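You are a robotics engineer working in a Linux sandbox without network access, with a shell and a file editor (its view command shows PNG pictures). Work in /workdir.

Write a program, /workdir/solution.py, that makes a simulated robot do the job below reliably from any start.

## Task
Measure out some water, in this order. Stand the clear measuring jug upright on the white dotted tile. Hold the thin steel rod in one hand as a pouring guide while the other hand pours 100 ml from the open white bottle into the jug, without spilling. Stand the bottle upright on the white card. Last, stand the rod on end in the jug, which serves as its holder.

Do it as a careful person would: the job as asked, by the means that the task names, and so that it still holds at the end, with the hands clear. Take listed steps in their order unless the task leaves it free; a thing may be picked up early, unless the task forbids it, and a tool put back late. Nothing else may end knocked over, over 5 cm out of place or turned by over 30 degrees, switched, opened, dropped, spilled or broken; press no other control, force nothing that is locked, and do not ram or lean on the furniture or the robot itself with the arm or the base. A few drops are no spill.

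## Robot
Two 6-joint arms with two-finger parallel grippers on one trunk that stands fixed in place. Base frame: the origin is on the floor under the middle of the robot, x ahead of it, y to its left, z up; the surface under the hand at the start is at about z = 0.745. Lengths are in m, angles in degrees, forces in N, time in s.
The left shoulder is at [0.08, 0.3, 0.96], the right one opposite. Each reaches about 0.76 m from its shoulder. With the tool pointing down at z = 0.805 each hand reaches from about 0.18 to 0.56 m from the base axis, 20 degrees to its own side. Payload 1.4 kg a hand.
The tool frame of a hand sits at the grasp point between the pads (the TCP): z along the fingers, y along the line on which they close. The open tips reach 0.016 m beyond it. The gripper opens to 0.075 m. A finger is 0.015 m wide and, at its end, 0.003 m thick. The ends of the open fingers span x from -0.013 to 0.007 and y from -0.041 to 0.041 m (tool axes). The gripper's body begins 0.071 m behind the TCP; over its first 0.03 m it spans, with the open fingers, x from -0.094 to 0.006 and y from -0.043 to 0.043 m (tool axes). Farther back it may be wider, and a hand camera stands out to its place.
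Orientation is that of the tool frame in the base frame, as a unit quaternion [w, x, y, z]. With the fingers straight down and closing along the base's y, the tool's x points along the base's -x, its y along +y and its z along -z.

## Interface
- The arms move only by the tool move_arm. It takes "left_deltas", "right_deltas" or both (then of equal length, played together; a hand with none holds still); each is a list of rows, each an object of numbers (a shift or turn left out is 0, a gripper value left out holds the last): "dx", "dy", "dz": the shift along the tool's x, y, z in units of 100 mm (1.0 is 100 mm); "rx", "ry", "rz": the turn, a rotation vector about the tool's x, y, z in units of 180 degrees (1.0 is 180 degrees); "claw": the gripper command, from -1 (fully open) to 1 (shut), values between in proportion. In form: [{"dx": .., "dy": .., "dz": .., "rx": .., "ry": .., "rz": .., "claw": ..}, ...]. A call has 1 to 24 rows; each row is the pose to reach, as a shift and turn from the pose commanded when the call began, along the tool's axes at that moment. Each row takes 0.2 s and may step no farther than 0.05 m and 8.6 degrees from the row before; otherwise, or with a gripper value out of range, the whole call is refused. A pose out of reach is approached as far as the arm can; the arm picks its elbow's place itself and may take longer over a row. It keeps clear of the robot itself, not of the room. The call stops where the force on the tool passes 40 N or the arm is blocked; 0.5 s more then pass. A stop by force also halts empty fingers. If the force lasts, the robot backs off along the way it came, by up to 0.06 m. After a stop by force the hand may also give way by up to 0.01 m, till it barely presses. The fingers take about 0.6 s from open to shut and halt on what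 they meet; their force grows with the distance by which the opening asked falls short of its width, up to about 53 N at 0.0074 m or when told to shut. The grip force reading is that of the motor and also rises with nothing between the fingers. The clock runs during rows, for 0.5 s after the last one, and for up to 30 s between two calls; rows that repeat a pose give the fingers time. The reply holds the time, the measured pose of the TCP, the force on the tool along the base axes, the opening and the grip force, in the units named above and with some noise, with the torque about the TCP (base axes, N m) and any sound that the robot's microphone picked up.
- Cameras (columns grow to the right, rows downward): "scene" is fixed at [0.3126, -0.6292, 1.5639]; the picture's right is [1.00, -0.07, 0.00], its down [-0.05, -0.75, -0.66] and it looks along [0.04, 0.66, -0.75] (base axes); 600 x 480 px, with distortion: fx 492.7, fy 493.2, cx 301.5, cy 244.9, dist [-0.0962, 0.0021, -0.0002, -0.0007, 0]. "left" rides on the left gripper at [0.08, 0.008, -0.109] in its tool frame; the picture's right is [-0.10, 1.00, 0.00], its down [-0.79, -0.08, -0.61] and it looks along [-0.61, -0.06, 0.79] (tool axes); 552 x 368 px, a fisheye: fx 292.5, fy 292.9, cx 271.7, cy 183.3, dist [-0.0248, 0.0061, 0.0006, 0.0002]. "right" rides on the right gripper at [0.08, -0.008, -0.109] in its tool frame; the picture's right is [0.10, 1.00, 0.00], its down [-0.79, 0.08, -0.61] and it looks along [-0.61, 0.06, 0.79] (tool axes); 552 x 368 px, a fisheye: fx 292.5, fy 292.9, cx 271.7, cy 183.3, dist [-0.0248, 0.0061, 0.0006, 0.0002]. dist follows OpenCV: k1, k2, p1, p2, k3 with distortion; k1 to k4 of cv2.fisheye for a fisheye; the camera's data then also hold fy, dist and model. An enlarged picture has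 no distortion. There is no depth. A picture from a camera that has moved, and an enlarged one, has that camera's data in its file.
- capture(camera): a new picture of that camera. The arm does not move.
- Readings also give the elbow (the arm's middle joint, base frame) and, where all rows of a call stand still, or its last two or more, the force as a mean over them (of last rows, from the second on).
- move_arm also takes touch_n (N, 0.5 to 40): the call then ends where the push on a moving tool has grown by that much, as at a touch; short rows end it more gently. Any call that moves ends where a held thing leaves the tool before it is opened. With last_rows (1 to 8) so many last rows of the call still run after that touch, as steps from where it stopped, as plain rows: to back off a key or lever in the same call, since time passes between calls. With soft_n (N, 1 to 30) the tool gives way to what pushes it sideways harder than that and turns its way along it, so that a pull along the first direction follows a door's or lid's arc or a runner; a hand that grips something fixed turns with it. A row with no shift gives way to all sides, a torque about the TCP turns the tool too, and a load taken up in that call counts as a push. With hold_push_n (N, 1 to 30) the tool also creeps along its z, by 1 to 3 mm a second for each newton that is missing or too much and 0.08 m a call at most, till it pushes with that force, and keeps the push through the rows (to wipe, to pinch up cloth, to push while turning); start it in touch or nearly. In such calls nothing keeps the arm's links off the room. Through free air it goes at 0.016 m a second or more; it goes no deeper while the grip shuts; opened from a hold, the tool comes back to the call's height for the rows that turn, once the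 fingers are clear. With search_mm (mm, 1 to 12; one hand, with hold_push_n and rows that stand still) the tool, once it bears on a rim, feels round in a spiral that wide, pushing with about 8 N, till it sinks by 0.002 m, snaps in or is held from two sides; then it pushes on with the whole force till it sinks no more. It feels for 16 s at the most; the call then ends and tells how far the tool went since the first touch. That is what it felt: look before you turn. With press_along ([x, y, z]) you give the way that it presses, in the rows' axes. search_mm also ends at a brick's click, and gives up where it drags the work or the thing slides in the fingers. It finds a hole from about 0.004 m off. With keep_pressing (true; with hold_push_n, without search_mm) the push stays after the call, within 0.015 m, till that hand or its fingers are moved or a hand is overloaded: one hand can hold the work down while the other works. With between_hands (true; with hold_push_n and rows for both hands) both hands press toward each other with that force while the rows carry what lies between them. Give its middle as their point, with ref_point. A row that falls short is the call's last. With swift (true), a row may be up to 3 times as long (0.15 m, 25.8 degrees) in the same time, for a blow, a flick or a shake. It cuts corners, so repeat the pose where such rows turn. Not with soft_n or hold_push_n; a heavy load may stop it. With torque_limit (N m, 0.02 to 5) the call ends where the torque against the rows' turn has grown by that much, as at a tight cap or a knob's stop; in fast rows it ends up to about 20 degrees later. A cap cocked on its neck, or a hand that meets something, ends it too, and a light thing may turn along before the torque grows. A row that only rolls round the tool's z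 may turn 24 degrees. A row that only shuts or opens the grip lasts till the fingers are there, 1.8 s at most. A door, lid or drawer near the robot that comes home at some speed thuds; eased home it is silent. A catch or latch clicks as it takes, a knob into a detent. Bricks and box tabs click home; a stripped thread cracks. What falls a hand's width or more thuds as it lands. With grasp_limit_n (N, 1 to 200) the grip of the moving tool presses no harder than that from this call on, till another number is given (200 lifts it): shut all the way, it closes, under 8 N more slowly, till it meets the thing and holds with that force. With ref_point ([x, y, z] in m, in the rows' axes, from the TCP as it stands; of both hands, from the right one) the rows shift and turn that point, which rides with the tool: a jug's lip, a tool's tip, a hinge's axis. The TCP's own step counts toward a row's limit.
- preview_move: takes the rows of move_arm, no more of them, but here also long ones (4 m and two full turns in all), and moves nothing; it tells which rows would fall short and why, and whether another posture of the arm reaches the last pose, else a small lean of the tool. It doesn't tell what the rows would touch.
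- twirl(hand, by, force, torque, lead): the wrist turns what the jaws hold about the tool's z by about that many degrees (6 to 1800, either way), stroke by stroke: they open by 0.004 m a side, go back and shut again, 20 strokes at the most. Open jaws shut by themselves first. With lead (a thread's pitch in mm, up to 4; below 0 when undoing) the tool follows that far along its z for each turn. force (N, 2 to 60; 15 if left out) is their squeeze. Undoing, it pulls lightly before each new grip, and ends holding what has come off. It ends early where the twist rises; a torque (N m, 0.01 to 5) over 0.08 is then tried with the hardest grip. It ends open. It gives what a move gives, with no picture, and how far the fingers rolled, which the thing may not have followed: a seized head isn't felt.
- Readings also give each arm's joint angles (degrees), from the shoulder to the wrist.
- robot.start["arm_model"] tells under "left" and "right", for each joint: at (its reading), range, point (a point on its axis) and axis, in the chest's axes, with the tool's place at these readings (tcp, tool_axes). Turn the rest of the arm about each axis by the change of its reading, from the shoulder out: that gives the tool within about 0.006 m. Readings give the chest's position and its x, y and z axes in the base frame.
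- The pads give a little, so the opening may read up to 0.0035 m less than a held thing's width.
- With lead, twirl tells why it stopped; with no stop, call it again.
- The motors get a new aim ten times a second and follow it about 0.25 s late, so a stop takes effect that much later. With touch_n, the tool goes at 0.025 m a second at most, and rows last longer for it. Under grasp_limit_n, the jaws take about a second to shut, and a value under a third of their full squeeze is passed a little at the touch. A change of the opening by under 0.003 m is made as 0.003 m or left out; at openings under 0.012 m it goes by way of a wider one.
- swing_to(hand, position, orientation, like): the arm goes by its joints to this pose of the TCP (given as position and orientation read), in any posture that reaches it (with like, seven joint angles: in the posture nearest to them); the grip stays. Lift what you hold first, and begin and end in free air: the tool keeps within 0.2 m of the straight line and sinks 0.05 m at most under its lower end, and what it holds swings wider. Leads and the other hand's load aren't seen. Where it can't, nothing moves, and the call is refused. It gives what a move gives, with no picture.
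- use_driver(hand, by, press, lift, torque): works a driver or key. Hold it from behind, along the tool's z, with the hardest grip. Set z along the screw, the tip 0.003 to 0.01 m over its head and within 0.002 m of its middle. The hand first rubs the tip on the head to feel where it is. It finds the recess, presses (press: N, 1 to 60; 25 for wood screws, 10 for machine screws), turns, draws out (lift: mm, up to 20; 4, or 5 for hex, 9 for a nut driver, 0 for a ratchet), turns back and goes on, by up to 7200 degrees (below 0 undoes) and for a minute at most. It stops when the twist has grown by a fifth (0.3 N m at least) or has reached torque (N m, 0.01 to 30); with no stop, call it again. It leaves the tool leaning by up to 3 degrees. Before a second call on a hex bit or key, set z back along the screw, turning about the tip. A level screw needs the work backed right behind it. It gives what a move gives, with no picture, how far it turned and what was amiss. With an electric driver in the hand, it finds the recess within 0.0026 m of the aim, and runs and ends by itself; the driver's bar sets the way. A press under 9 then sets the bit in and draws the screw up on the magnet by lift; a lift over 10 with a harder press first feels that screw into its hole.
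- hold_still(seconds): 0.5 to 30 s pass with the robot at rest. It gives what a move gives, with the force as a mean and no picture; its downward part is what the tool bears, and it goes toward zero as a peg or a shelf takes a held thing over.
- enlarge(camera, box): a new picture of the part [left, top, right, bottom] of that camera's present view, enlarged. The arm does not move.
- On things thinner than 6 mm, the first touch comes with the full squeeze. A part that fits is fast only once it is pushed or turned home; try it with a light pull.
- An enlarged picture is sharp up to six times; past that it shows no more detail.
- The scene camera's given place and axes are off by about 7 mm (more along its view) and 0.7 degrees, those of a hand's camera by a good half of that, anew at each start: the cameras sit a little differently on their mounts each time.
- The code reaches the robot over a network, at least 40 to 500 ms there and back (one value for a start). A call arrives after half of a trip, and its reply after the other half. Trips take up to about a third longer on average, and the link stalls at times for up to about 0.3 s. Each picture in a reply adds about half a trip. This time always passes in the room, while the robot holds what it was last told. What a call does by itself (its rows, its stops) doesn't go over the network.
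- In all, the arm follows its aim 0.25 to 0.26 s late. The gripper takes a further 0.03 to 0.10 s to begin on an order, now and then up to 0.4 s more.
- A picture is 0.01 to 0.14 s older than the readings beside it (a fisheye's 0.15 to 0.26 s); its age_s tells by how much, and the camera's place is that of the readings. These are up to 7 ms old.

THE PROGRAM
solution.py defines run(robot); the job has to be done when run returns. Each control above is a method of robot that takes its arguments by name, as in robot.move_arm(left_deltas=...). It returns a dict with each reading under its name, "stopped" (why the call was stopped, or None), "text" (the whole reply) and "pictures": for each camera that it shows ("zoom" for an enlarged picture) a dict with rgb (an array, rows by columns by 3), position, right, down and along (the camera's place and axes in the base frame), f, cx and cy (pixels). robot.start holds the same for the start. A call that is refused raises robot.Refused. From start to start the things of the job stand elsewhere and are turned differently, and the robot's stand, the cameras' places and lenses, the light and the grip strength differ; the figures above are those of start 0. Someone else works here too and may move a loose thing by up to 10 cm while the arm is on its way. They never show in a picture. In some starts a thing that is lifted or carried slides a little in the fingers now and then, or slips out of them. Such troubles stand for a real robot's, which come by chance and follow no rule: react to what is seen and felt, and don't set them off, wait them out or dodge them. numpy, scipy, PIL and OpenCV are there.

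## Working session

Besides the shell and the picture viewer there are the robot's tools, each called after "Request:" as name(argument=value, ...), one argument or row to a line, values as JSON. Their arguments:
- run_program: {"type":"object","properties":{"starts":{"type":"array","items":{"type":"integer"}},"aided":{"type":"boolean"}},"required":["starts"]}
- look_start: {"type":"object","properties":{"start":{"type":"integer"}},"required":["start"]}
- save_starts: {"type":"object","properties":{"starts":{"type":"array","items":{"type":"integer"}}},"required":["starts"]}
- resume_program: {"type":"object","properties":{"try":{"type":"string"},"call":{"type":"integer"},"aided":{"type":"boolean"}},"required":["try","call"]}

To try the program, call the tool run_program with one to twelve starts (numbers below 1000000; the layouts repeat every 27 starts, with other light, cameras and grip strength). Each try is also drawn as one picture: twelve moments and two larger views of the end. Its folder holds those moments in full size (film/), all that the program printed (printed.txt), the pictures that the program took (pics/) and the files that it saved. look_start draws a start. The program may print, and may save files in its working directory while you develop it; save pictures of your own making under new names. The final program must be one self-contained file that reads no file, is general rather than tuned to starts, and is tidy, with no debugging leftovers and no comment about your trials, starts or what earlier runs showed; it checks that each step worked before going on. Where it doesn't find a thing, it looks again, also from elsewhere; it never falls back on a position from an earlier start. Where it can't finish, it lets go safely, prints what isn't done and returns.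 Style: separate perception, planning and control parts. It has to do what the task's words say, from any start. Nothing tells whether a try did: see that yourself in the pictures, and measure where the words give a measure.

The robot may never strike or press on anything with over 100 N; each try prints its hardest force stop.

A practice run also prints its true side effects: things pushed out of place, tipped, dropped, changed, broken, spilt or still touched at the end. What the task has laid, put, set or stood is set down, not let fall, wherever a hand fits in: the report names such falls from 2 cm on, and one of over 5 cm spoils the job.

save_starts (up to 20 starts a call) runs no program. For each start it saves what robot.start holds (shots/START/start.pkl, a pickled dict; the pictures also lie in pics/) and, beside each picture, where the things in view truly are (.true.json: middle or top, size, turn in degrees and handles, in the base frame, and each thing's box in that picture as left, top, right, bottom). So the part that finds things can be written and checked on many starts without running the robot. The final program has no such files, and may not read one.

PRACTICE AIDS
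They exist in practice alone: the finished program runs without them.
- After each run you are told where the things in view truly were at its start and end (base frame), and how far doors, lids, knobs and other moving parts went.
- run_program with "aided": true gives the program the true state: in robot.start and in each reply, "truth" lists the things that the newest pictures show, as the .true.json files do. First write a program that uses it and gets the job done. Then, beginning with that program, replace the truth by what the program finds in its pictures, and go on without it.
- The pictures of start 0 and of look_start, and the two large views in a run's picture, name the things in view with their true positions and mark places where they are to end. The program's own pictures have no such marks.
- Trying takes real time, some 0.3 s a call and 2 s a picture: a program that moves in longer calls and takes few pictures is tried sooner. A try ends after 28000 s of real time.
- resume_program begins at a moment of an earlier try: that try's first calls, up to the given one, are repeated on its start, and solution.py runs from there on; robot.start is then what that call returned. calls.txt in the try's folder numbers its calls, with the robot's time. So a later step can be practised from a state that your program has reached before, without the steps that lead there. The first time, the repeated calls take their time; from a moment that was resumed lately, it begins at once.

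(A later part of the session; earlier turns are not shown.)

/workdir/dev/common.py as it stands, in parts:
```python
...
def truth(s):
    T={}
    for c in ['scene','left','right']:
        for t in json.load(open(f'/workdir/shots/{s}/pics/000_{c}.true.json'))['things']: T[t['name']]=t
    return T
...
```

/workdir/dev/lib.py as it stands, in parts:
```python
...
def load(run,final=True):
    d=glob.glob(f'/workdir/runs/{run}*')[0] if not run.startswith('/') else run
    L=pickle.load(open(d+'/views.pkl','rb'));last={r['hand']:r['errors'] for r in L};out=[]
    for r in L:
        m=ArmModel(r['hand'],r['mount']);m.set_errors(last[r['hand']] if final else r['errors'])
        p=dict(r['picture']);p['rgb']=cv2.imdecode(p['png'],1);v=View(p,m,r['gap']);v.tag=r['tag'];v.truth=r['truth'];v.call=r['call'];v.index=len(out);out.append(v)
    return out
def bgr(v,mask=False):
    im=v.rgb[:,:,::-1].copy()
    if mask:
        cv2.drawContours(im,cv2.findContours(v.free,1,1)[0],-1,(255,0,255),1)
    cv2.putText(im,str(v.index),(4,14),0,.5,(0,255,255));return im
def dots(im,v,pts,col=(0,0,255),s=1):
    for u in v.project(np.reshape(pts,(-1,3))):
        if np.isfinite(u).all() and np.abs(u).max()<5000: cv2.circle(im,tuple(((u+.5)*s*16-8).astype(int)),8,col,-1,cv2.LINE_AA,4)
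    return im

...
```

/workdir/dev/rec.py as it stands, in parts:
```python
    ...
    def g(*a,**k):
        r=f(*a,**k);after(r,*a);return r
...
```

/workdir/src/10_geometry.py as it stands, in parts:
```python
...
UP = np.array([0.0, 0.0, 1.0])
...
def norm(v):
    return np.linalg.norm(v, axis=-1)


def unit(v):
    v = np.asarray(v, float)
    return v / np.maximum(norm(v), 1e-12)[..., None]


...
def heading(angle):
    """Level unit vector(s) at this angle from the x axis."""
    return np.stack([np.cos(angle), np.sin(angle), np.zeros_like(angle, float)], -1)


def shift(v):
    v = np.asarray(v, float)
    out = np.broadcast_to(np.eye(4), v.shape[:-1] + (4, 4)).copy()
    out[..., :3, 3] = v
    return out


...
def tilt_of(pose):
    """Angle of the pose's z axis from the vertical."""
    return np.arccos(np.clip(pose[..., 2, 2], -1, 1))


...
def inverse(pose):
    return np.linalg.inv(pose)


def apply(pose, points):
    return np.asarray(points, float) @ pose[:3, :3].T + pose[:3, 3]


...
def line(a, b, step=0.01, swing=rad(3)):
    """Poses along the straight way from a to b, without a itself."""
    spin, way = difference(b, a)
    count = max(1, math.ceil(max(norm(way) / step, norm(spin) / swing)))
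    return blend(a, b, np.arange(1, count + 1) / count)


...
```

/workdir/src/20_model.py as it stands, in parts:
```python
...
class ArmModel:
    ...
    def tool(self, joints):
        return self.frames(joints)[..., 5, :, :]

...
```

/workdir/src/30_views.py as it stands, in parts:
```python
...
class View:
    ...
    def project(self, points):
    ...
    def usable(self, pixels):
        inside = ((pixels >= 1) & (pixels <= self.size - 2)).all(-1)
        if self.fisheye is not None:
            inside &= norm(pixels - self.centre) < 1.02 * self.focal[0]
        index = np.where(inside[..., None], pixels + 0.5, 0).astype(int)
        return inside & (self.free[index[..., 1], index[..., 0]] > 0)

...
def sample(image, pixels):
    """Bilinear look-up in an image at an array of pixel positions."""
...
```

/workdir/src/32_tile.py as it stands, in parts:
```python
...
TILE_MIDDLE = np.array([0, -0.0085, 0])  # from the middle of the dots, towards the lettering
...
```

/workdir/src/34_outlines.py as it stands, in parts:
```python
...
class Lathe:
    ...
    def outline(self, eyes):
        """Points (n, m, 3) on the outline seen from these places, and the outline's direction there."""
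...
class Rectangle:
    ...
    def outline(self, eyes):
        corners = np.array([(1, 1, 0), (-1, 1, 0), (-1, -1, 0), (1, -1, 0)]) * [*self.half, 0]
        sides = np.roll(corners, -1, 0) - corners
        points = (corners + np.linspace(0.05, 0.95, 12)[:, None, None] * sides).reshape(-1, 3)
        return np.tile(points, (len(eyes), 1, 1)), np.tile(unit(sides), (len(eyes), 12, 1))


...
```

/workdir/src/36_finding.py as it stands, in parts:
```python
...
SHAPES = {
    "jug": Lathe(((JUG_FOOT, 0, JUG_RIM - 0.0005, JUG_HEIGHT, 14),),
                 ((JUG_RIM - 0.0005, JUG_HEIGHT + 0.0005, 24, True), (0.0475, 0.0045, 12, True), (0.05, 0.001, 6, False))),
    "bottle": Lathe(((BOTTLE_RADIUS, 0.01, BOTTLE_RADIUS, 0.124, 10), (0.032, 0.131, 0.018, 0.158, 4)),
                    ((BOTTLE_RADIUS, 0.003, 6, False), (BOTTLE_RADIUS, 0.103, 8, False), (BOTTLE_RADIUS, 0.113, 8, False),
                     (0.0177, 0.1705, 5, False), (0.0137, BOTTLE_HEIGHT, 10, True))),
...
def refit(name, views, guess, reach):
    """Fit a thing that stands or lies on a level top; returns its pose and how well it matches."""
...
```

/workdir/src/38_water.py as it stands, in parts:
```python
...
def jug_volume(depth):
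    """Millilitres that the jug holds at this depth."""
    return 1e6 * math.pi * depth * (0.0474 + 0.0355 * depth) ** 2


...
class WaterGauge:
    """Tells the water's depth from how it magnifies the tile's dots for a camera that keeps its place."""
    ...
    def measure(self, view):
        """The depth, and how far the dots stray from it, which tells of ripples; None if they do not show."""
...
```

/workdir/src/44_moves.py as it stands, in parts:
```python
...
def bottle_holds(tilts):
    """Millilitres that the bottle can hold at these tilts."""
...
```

View /workdir/pics/k1.png

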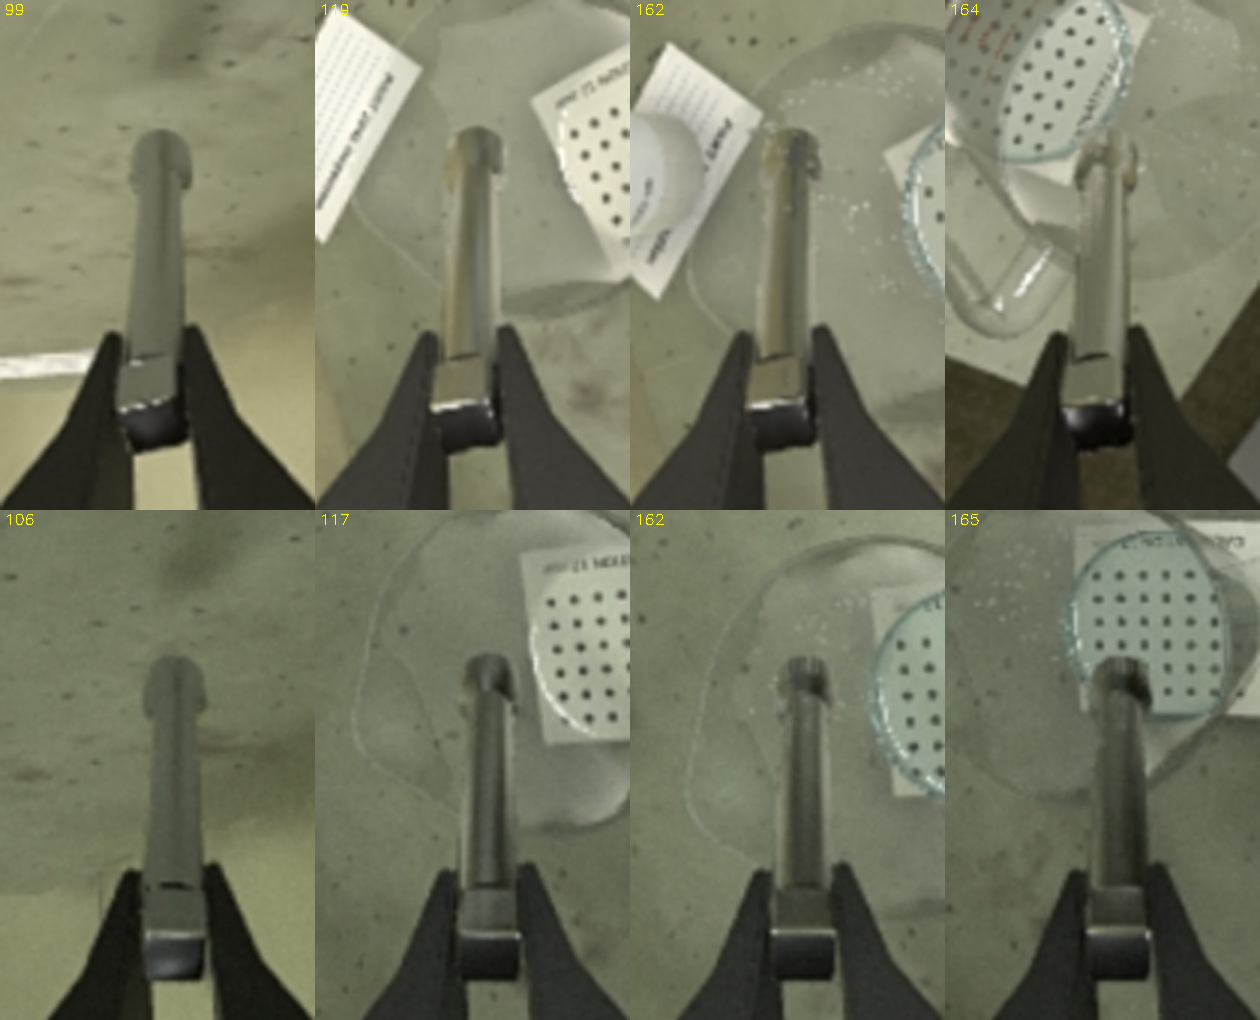

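```bash
cd /workdir && cat > dev/k2.py <<'E'
from lib import *
V=load('013_start6',False);R=pickle.load(open(f'/workdir/runs/013_start6/views.pkl','rb'))
ims=[]
for i in (164,165,166,169):
    v=V[i];ims.append(cv2.resize(bgr(v),(552,368)) if v.fisheye is not None else cv2.resize(bgr(v),(552,368)))
    print(i,R[i]['t'],{k:v.truth[k] for k in ('extension bar','measuring jug')})
    print(R[i]['held']['left'][2])
print(R[165]['scene']['rod'],R[165]['scene']['jug'])
cv2.imwrite('/workdir/pics/k1.png',np.vstack([np.hstack(ims[:2]),np.hstack(ims[2:])]))
E
cd dev && python3 k2.py
```

```text
164 530.6 {'extension bar': {'name': 'extension bar', 'centre': [0.419, 0.001, 1.002], 'size': [0.15, 0.018, 0.019], 'yaw': 122.0, 'tilt': 116, 'foot_top_z': [0.93, 1.074], 'call': 390}, 'measuring jug': {'name': 'measuring jug', 'centre': [0.439, -0.056, 0.833], 'size': [0.173, 0.12, 0.145], 'yaw': 176.0, 'tilt': 0, 'foot_top_z': [0.761, 0.906], 'handles': [[0.359, -0.05, 0.841]], 'call': 390}}
[[ 0.7593  0.603   0.2448  0.4158]
 [ 0.6499 -0.6834 -0.3325  0.0161]
 [-0.0332  0.4116 -0.9108  1.0634]
 [ 0.      0.      0.      1.    ]]
165 546.7 {'extension bar': {'name': 'extension bar', 'centre': [0.381, 0.113, 0.753], 'size': [0.15, 0.018, 0.019], 'yaw': 108.0, 'tilt': 147, 'foot_top_z': [0.736, 0.77], 'call': 401}, 'measuring jug': {'name': 'measuring jug', 'centre': [0.381, 0.084, 0.796], 'size': [0.173, 0.12, 0.145], 'yaw': -158.0, 'tilt': 86, 'foot_top_z': [0.716, 0.876], 'handles': [[0.305, 0.062, 0.781]], 'call': 401}}
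[[ 0.6046  0.7404  0.2937  0.3523]
 [ 0.7964 -0.5553 -0.2395  0.0408]
 [-0.0143  0.3787 -0.9254  0.9171]
 [ 0.      0.      0.      1.    ]]
166 546.7 {'extension bar': {'name': 'extension bar', 'centre': [0.381, 0.113, 0.753], 'size': [0.15, 0.018, 0.019], 'yaw': 108.0, 'tilt': 147, 'foot_top_z': [0.736, 0.77], 'call': 402}, 'measuring jug': {'name': 'measuring jug', 'centre': [0.381, 0.084, 0.796], 'size': [0.173, 0.12, 0.145], 'yaw': -158.0, 'tilt': 86, 'foot_top_z': [0.716, 0.876], 'handles': [[0.305, 0.062, 0.781]], 'call': 402}}
[[ 0.6046  0.7404  0.2937  0.3523]
 [ 0.7964 -0.5553 -0.2395  0.0408]
 [-0.0143  0.3787 -0.9254  0.9171]
 [ 0.      0.      0.      1.    ]]
169 553.2 {'extension bar': {'name': 'extension bar', 'centre': [0.381, 0.113, 0.753], 'size': [0.15, 0.018, 0.019], 'yaw': 108.0, 'tilt': 147, 'foot_top_z': [0.736, 0.77], 'call': 408}, 'measuring jug': {'name': 'measuring jug', 'centre': [0.381, 0.084, 0.796], 'size': [0.173, 0.12, 0.145], 'yaw': -158.0, 'tilt': 86, 'foot_top_z': [0.716, 0.876], 'handles': [[0.305, 0.062, 0.781]], 'call': 408}}
[[ 0.7033 -0.0002  0.7109  0.3226]
 [-0.395  -0.8315  0.3906 -0.0503]
 [ 0.591  -0.5556 -0.5848  0.9564]
 [ 0.      0.      0.      1.    ]]
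[[-0.7748  0.593  -0.2192  0.4539]
 [-0.6276 -0.6797  0.3796 -0.0435]
 [ 0.0761  0.4317  0.8988  0.7679]
 [ 0.      0.      0.      1.    ]] [[-0.9945 -0.1045  0.      0.4663]
 [ 0.1045 -0.9945 -0.     -0.0651]
 [-0.      0.      1.      0.761 ]
 [ 0.      0.      0.      1.    ]]
```

View /workdir/pics/k1.png

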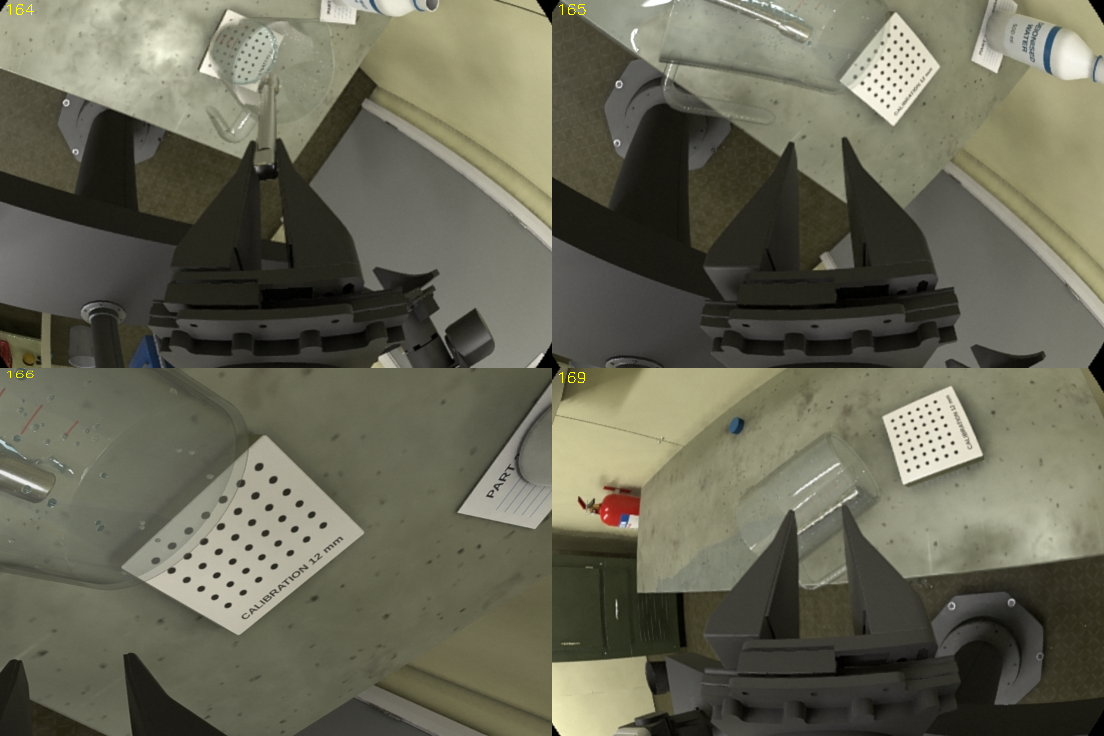

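```bash
cd /workdir && cat > dev/k3.py <<'E'
from lib import *
import sys
ims=[]
for run,idx in (('013_start6',(116,149,76)),('013_start2',(116,151,83))):
    V=load(run,False);R=pickle.load(open(f'/workdir/runs/{run}/views.pkl','rb'))
    for i in idx:
        v=V[i];name,ih,tool=R[i]['held'][v.model.name];im=bgr(v,True)
        pts,_=SHAPES[name].outline((apply(inverse(v.tool@ih),v.eye))[None]);dots(im,v,apply(v.tool@ih,pts[0]))
        ims.append(im)
cv2.imwrite('/workdir/pics/k1.png',np.vstack([np.hstack(ims[:3]),np.hstack(ims[3:])]))
E
cd dev && python3 k3.py
```

```text
(no output)
```

View /workdir/pics/k1.png

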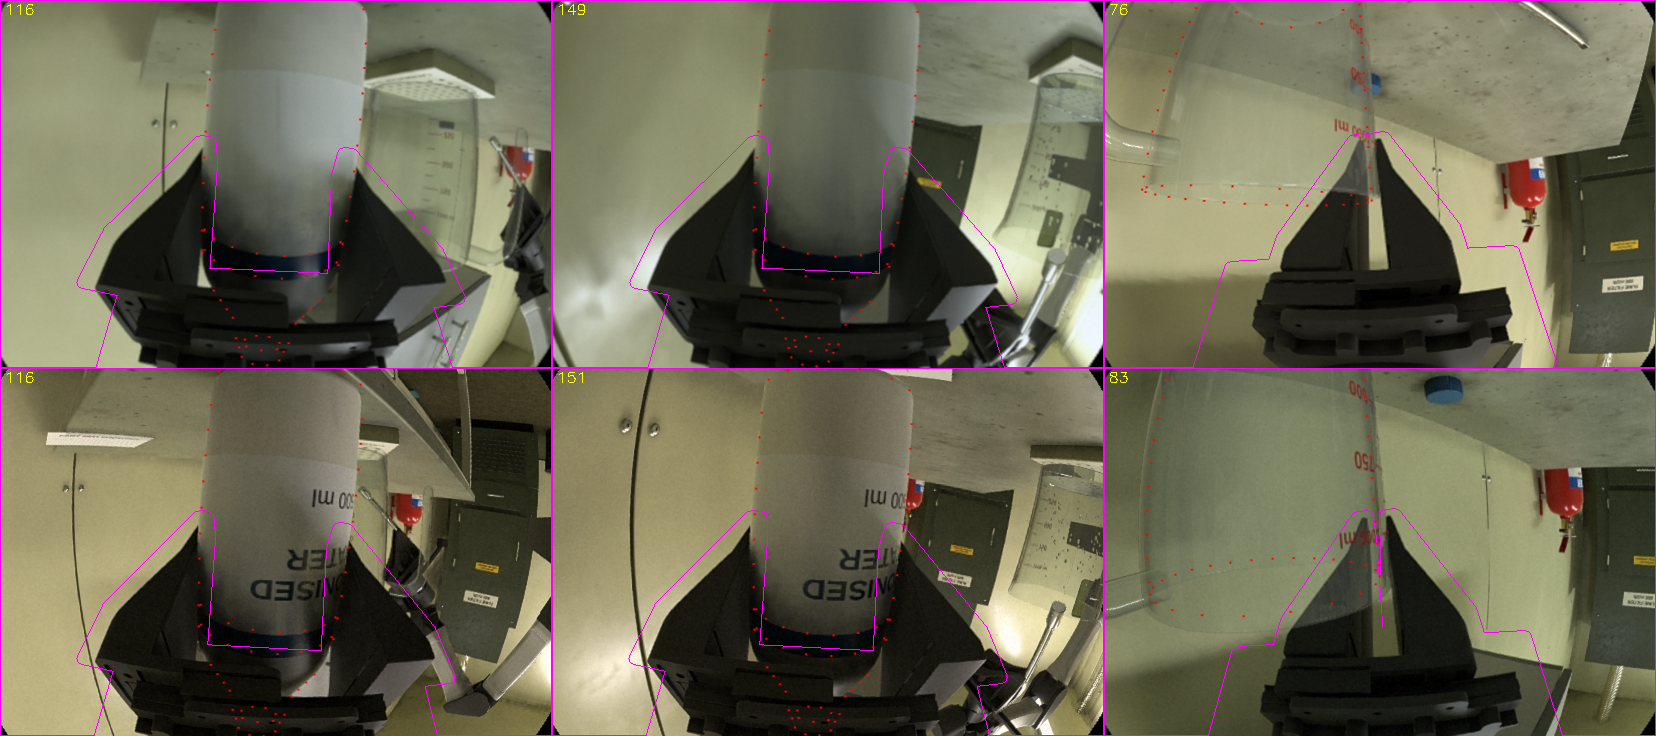

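```bash
cd /workdir && cat > dev/k4.py <<'E'
from lib import *
import sys
ims=[]
run='013_start6'
V=load(run,False);R=pickle.load(open(f'/workdir/runs/{run}/views.pkl','rb'))
for i,r in enumerate(R):
    if 119<=i<=147: print(i,r['hand'],r['picture'].get('model'),np.round(r['picture']['position'],5),np.round(r['picture']['along'],5),np.round(r['picture']['right'],5),r['t'])
for i in (121,123,124,143):
    ims.append(cv2.resize(bgr(V[i]),(552,368)) if V[i].fisheye is not None else cv2.copyMakeBorder(cv2.resize(bgr(V[i]),(368,368)),0,0,92,92,0))
cv2.imwrite('/workdir/pics/k1.png',np.vstack([np.hstack(ims[:2]),np.hstack(ims[2:])]))
E
cd dev && python3 k4.py
```

```text
119 left fisheye [ 0.3428 -0.0172  1.1545] [ 0.5165  0.2087 -0.8305] [-0.8293  0.3635 -0.4244] 366.6
120 right fisheye [ 0.5123 -0.2791  0.8319] [0.0491 0.9802 0.1916] [-0.9983  0.0544 -0.0225] 375.6
121 left fisheye [ 0.3611 -0.0406  1.1201] [ 0.5272  0.1826 -0.83  ] [-0.8234  0.3512 -0.4458] 384.0
122 left fisheye [ 0.3611 -0.0406  1.1202] [ 0.5273  0.1825 -0.8299] [-0.8233  0.3513 -0.4459] 385.1
123 left fisheye [ 0.3611 -0.0406  1.1202] [ 0.5274  0.1824 -0.8299] [-0.8232  0.3513 -0.4459] 386.3
124 left None [ 0.3611 -0.0406  1.1202] [ 0.5275  0.1824 -0.8298] [-0.8232  0.3514 -0.446 ] 387.4
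125 left None [ 0.361  -0.0407  1.1203] [ 0.5278  0.1821 -0.8297] [-0.823   0.3515 -0.4463] 391.8
126 left None [ 0.361  -0.0408  1.1204] [ 0.528   0.1819 -0.8296] [-0.8228  0.3516 -0.4466] 395.4
127 left None [ 0.3609 -0.0408  1.1204] [ 0.5282  0.1817 -0.8295] [-0.8226  0.3517 -0.4468] 399.0
128 left None [ 0.3609 -0.0408  1.1205] [ 0.5284  0.1815 -0.8294] [-0.8225  0.3518 -0.447 ] 402.6
129 left None [ 0.3609 -0.0409  1.1205] [ 0.5286  0.1813 -0.8294] [-0.8223  0.3519 -0.4472] 406.0
130 left None [ 0.3608 -0.0409  1.1206] [ 0.5288  0.1812 -0.8293] [-0.8222  0.352  -0.4474] 409.4
131 left None [ 0.3607 -0.0409  1.1204] [ 0.529   0.1808 -0.8292] [-0.8222  0.3516 -0.4477] 412.8
132 left None [ 0.3607 -0.041   1.1205] [ 0.5291  0.1807 -0.8291] [-0.822   0.3517 -0.4479] 416.7
133 left None [ 0.3607 -0.041   1.1205] [ 0.5293  0.1806 -0.8291] [-0.8219  0.3518 -0.4481] 420.3
134 left None [ 0.3606 -0.041   1.1205] [ 0.5294  0.1804 -0.829 ] [-0.8218  0.3519 -0.4482] 423.7
135 left None [ 0.3606 -0.041   1.1206] [ 0.5296  0.1803 -0.8289] [-0.8217  0.352  -0.4483] 427.5
136 left None [ 0.3606 -0.041   1.1206] [ 0.5297  0.1802 -0.8289] [-0.8216  0.352  -0.4485] 431.2
137 left None [ 0.3606 -0.0411  1.1206] [ 0.5298  0.1801 -0.8288] [-0.8215  0.3521 -0.4486] 435.0
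138 left None [ 0.3605 -0.0411  1.1207] [ 0.53    0.1799 -0.8288] [-0.8214  0.3522 -0.4487] 438.4
139 left None [ 0.3605 -0.0411  1.1207] [ 0.5301  0.1798 -0.8287] [-0.8213  0.3522 -0.4489] 442.1
140 left None [ 0.3605 -0.0411  1.1207] [ 0.5302  0.1797 -0.8286] [-0.8212  0.3523 -0.449 ] 445.9
141 left None [ 0.3605 -0.0411  1.1208] [ 0.5303  0.1796 -0.8286] [-0.8211  0.3523 -0.4491] 449.6
142 left None [ 0.3605 -0.0411  1.1208] [ 0.5304  0.1796 -0.8285] [-0.821   0.3524 -0.4492] 453.0
143 left fisheye [ 0.3605 -0.0411  1.1208] [ 0.5304  0.1796 -0.8285] [-0.821   0.3524 -0.4492] 453.0
144 left fisheye [ 0.3605 -0.0412  1.1208] [ 0.5305  0.1795 -0.8285] [-0.821   0.3524 -0.4493] 454.3
145 left fisheye [ 0.3605 -0.0412  1.1208] [ 0.5305  0.1795 -0.8285] [-0.821   0.3524 -0.4493] 455.5
146 left None [ 0.3604 -0.0411  1.121 ] [ 0.5307  0.1791 -0.8284] [-0.8206  0.3527 -0.4495] 462.8
147 right fisheye [ 0.6251 -0.2777  0.8434] [0.1833 0.9568 0.2259] [-0.969   0.2145 -0.1221] 472.2
```

View /workdir/pics/k1.png

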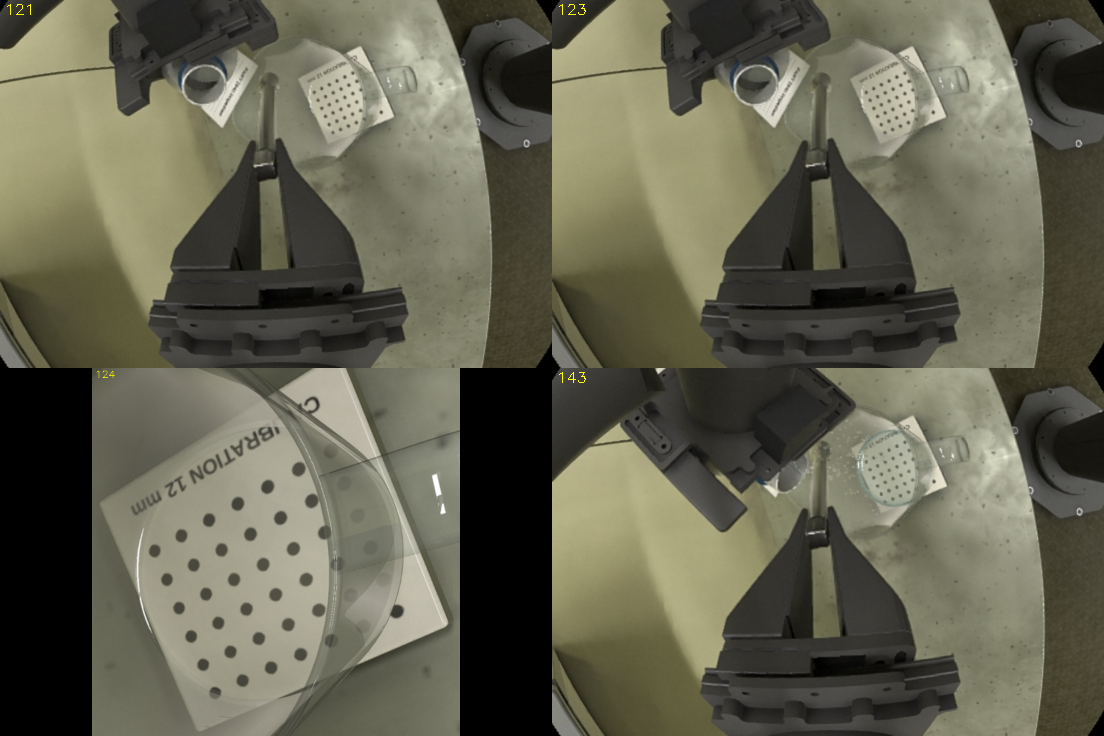

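```bash
cd /workdir && cat > dev/k5.py <<'E'
from lib import *
for run,a,b in (('013_start6',124,146),('013_start2',121,150)):
    V=load(run,False);R=pickle.load(open(f'/workdir/runs/{run}/views.pkl','rb'))
    idx=[i for i in range(a,b+1) if V[i].fisheye is None and V[i].model.name=='left']
    sc=R[idx[0]]['scene'];g=WaterGauge(V[idx[0]],sc['tile']@shift(-TILE_MIDDLE),sc['jug'],0.)
    T=[];H=[];D=[];S=[];HO=[]
    for i in idx:
        m=g.measure(V[i]);g.depth=m[0];T.append(R[i]['t']);H.append(norm(V[i].eye-sc['jug'][:3,3]));D.append(m[0]);S.append(m[1])
        n,ih,tool=R[i]['held']['right'];HO.append(bottle_holds(tilt_of(tool@ih)))
    T,H,D,S=map(np.array,(T,H,D,S))
    out=[]
    for deg in (1,2):
        e=H-np.polyval(np.polyfit(T-T[0],H,deg),T-T[0]);out.append(jug_volume(D-3.8*(e-e[0])))
    for k,i in enumerate(idx): print(i,f'{T[k]:.1f} h {(H[k]-H[0])*1e3:.3f} vol {jug_volume(D[k]):.1f} smooth {out[0][k]:.1f} {out[1][k]:.1f} stray {S[k]*1e3:.3f} holds {HO[k]:.1f} sum {HO[k]+out[0][k]:.1f}')
E
cd dev && python3 k5.py
```

```text
124 387.4 h 0.000 vol -0.0 smooth -0.0 -0.0 stray 0.001 holds 494.2 sum 494.2
125 391.8 h 0.118 vol 0.0 smooth -2.0 -2.1 stray 0.003 holds 462.5 sum 460.6
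126 395.4 h 0.207 vol 1.7 smooth -1.8 -2.0 stray 0.004 holds 430.0 sum 428.2
127 399.0 h 0.235 vol -0.7 smooth -3.9 -4.2 stray 0.004 holds 401.4 sum 397.4
128 402.6 h 0.330 vol 0.7 smooth -4.2 -4.5 stray 0.004 holds 370.4 sum 366.3
129 406.0 h 0.323 vol -0.6 smooth -4.4 -4.7 stray 0.005 holds 336.2 sum 331.8
130 409.4 h 0.448 vol 0.5 smooth -5.8 -6.2 stray 0.006 holds 305.5 sum 299.7
131 412.8 h 0.289 vol -5.2 smooth -6.3 -6.7 stray 0.005 holds 267.7 sum 261.4
132 416.7 h 0.378 vol -4.1 smooth -6.6 -7.0 stray 0.005 holds 267.7 sum 261.1
133 420.3 h 0.377 vol -1.4 smooth -2.8 -3.3 stray 0.052 holds 233.5 sum 230.7
134 423.7 h 0.405 vol 33.4 smooth 32.0 31.6 stray 0.371 holds 194.0 sum 226.1
135 427.5 h 0.501 vol 49.3 smooth 46.3 45.9 stray 0.227 holds 194.0 sum 240.4
136 431.2 h 0.500 vol 63.3 smooth 61.3 60.9 stray 0.140 holds 194.0 sum 255.4
137 435.0 h 0.494 vol 57.1 smooth 56.4 55.9 stray 0.006 holds 194.1 sum 250.4
138 438.4 h 0.618 vol 73.0 smooth 69.7 69.3 stray 0.037 holds 164.7 sum 234.4
139 442.1 h 0.618 vol 76.2 smooth 73.9 73.6 stray 0.007 holds 164.7 sum 238.7
140 445.9 h 0.617 vol 69.4 smooth 68.2 67.9 stray 0.007 holds 162.9 sum 231.1
141 449.6 h 0.713 vol 71.5 smooth 68.7 68.4 stray 0.005 holds 162.9 sum 231.6
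142 453.0 h 0.712 vol 100.4 smooth 98.5 98.3 stray 0.106 holds 146.4 sum 244.9
146 462.8 h 0.928 vol 94.1 smooth 88.8 88.9 stray 0.004 holds 283.1 sum 371.9
124 498.1 h 0.000 vol -0.0 smooth -0.0 -0.0 stray 0.000 holds 494.2 sum 494.2
125 504.1 h 0.257 vol -0.8 smooth -2.6 0.3 stray 0.007 holds 461.8 sum 459.2
126 508.8 h 0.552 vol 0.1 smooth -5.6 -0.8 stray 0.009 holds 433.7 sum 428.0
127 513.5 h 0.772 vol -1.1 smooth -8.8 -2.2 stray 0.008 holds 399.3 sum 390.5
128 518.0 h 1.042 vol 0.8 smooth -10.3 -2.1 stray 0.009 holds 373.6 sum 363.3
129 522.4 h 1.239 vol 1.1 smooth -11.6 -2.1 stray 0.008 holds 339.9 sum 328.2
130 526.9 h 1.459 vol 1.3 smooth -13.5 -2.8 stray 0.007 holds 301.1 sum 287.6
131 531.3 h 1.558 vol -0.7 smooth -14.4 -2.8 stray 0.007 holds 266.2 sum 251.8
132 535.9 h 1.601 vol -3.9 smooth -14.9 -2.5 stray 0.008 holds 227.7 sum 212.8
133 540.4 h 1.723 vol -4.4 smooth -14.8 -1.8 stray 0.008 holds 227.7 sum 212.9
134 545.0 h 1.919 vol -4.7 smooth -16.5 -3.2 stray 0.015 holds 200.5 sum 184.0
135 549.5 h 2.018 vol 57.0 smooth 46.1 60.0 stray 0.205 holds 157.8 sum 203.9
136 554.0 h 2.139 vol 33.0 smooth 22.7 36.5 stray 0.011 holds 157.8 sum 180.5
137 558.6 h 2.527 vol 43.8 smooth 26.9 40.5 stray 0.017 holds 157.8 sum 184.6
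138 563.1 h 2.625 vol 38.8 smooth 23.1 36.4 stray 0.011 holds 157.8 sum 180.9
139 567.6 h 2.746 vol 42.1 smooth 26.9 39.6 stray 0.362 holds 120.7 sum 147.6
140 572.3 h 2.844 vol 74.2 smooth 60.2 72.3 stray 0.008 holds 120.7 sum 180.9
141 576.8 h 2.943 vol 77.1 smooth 64.3 75.4 stray 0.019 holds 121.3 sum 185.6
142 581.2 h 3.064 vol 91.4 smooth 79.0 89.0 stray 0.071 holds 101.9 sum 181.0
143 585.7 h 3.097 vol 94.4 smooth 85.0 93.7 stray 0.028 holds 102.0 sum 187.0
144 590.2 h 3.195 vol 90.6 smooth 82.4 89.5 stray 0.011 holds 102.0 sum 184.4
145 594.8 h 3.218 vol 88.7 smooth 83.9 89.1 stray 0.011 holds 99.0 sum 182.9
146 599.2 h 3.316 vol 98.4 smooth 94.7 98.1 stray 0.021 holds 99.0 sum 193.7
148 607.0 h 3.414 vol 92.0 smooth 92.4 91.9 stray 0.010 holds 229.5 sum 321.9
```

```bash
cd /workdir && cat > dev/k6.py <<'E'
from lib import *
ims=[]
for run,i in (('013_start6',116),('013_start2',116)):
    V=load(run,False);R=pickle.load(open(f'/workdir/runs/{run}/views.pkl','rb'))
    # standing bottle in zoom views: radial profile of brightness over height
    for j in range(107,115):
        v=V[j]
        if v.fisheye is not None or 'bottle' not in R[j]['scene']: continue
        B=R[min(j+4,114)]['scene']['bottle'];e=apply(inverse(B),v.eye);az=math.atan2(e[1],e[0])
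        if not v.usable(v.project(apply(B,[0,0,.1]))): continue
        a,z=np.meshgrid(az+np.linspace(-1.3,1.3,200),np.arange(.135,-.005,-.00025))
        im=sample(v.rgb,v.project(apply(B,.034*heading(a)+z[...,None]*UP)))[:,:,::-1].copy()
        for zz in range(0,135,10): cv2.putText(im,str(zz),(0,int((135-zz)*4)+4),0,.35,(0,0,255));cv2.line(im,(22,(135-zz)*4),(30,(135-zz)*4),(0,0,255))
        ims.append(im)
cv2.imwrite('/workdir/pics/k1.png',np.hstack(ims))
ims=[]
for run,idx in (('013_start6',(95,97)),('013_start2',(102,104))):
    V=load(run,False);R=pickle.load(open(f'/workdir/runs/{run}/views.pkl','rb'))
    for j in idx:
        v=V[j]
        if v.fisheye is not None: continue
        P=refit('rod',[v],R[idx[1]+1]['scene']['rod'],.003)[0];e=apply(inverse(P),v.eye);side=unit(np.cross([0,0,1],e))
        z,s=np.meshgrid(np.arange(-.01,.16,.00015),np.arange(-.015,.015,.00015))
        im=sample(v.rgb,v.project(apply(P,s[...,None]*side+z[...,None]*UP)))[:,:,::-1].copy()
        for zz in range(0,160,10): cv2.putText(im,str(zz),(int((zz+10)/.15)-4,12),0,.35,(0,0,255));cv2.line(im,(int((zz+10)/.15),14),(int((zz+10)/.15),24),(0,0,255))
        for ss in (-9,-5.5,5.5,9): cv2.line(im,(0,int((ss+15)/.15)),(40,int((ss+15)/.15)),(0,0,255));cv2.line(im,(1090,int((ss+15)/.15)),(1140,int((ss+15)/.15)),(0,0,255))
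        print(e);ims.append(im)
cv2.imwrite('/workdir/pics/k2.png',np.vstack(ims))
E
cd dev && python3 k6.py
```

```text
Traceback (most recent call last):
  File "/workdir/dev/k6.py", line 9, in <module>
    B=R[min(j+4,114)]['scene']['bottle'];e=apply(inverse(B),v.eye);az=math.atan2(e[1],e[0])
      ~~~~~~~~~~~~~~~~~~~~~~~~^^^^^^^^^^
KeyError: 'bottle'
```

View /workdir/pics/k1.png

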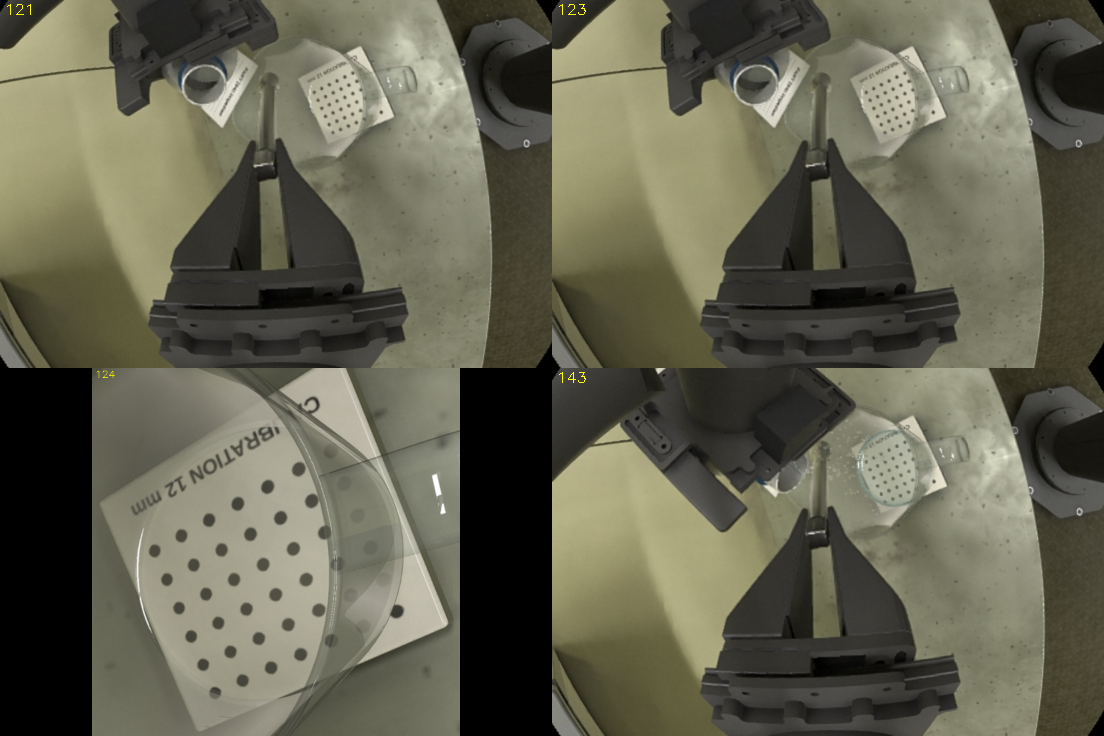

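View /workdir/pics/k2.png

```text
The path /workdir/pics/k2.png does not exist. Please provide a valid path.
```

```bash
cd /workdir && sed -i "s/B=R\[min(j+4,114)\]\['scene'\]\['bottle'\]/B=[r for r in R[:118] if 'bottle' in (r['scene'] or {})][-1]['scene']['bottle']/; s/R\[idx\[1\]+1\]\['scene'\]\['rod'\]/[r for r in R[:110] if 'rod' in (r['scene'] or {})][-1]['scene']['rod']/" dev/k6.py && cd dev && python3 k6.py && python3 -c "
import cv2,numpy as np
a=cv2.imread('/workdir/pics/k1.png');b=cv2.imread('/workdir/pics/k2.png');w=max(a.shape[1],b.shape[1])
cv2.imwrite('/workdir/pics/k1.png',np.vstack([np.pad(x,((0,0),(0,w-x.shape[1]),(0,0))) for x in (a,b)]))"
```

```text
[-0.1737  0.0477 -0.0617]
[-0.1666 -0.0184 -0.0591]
[-0.1705  0.1099 -0.0226]
```

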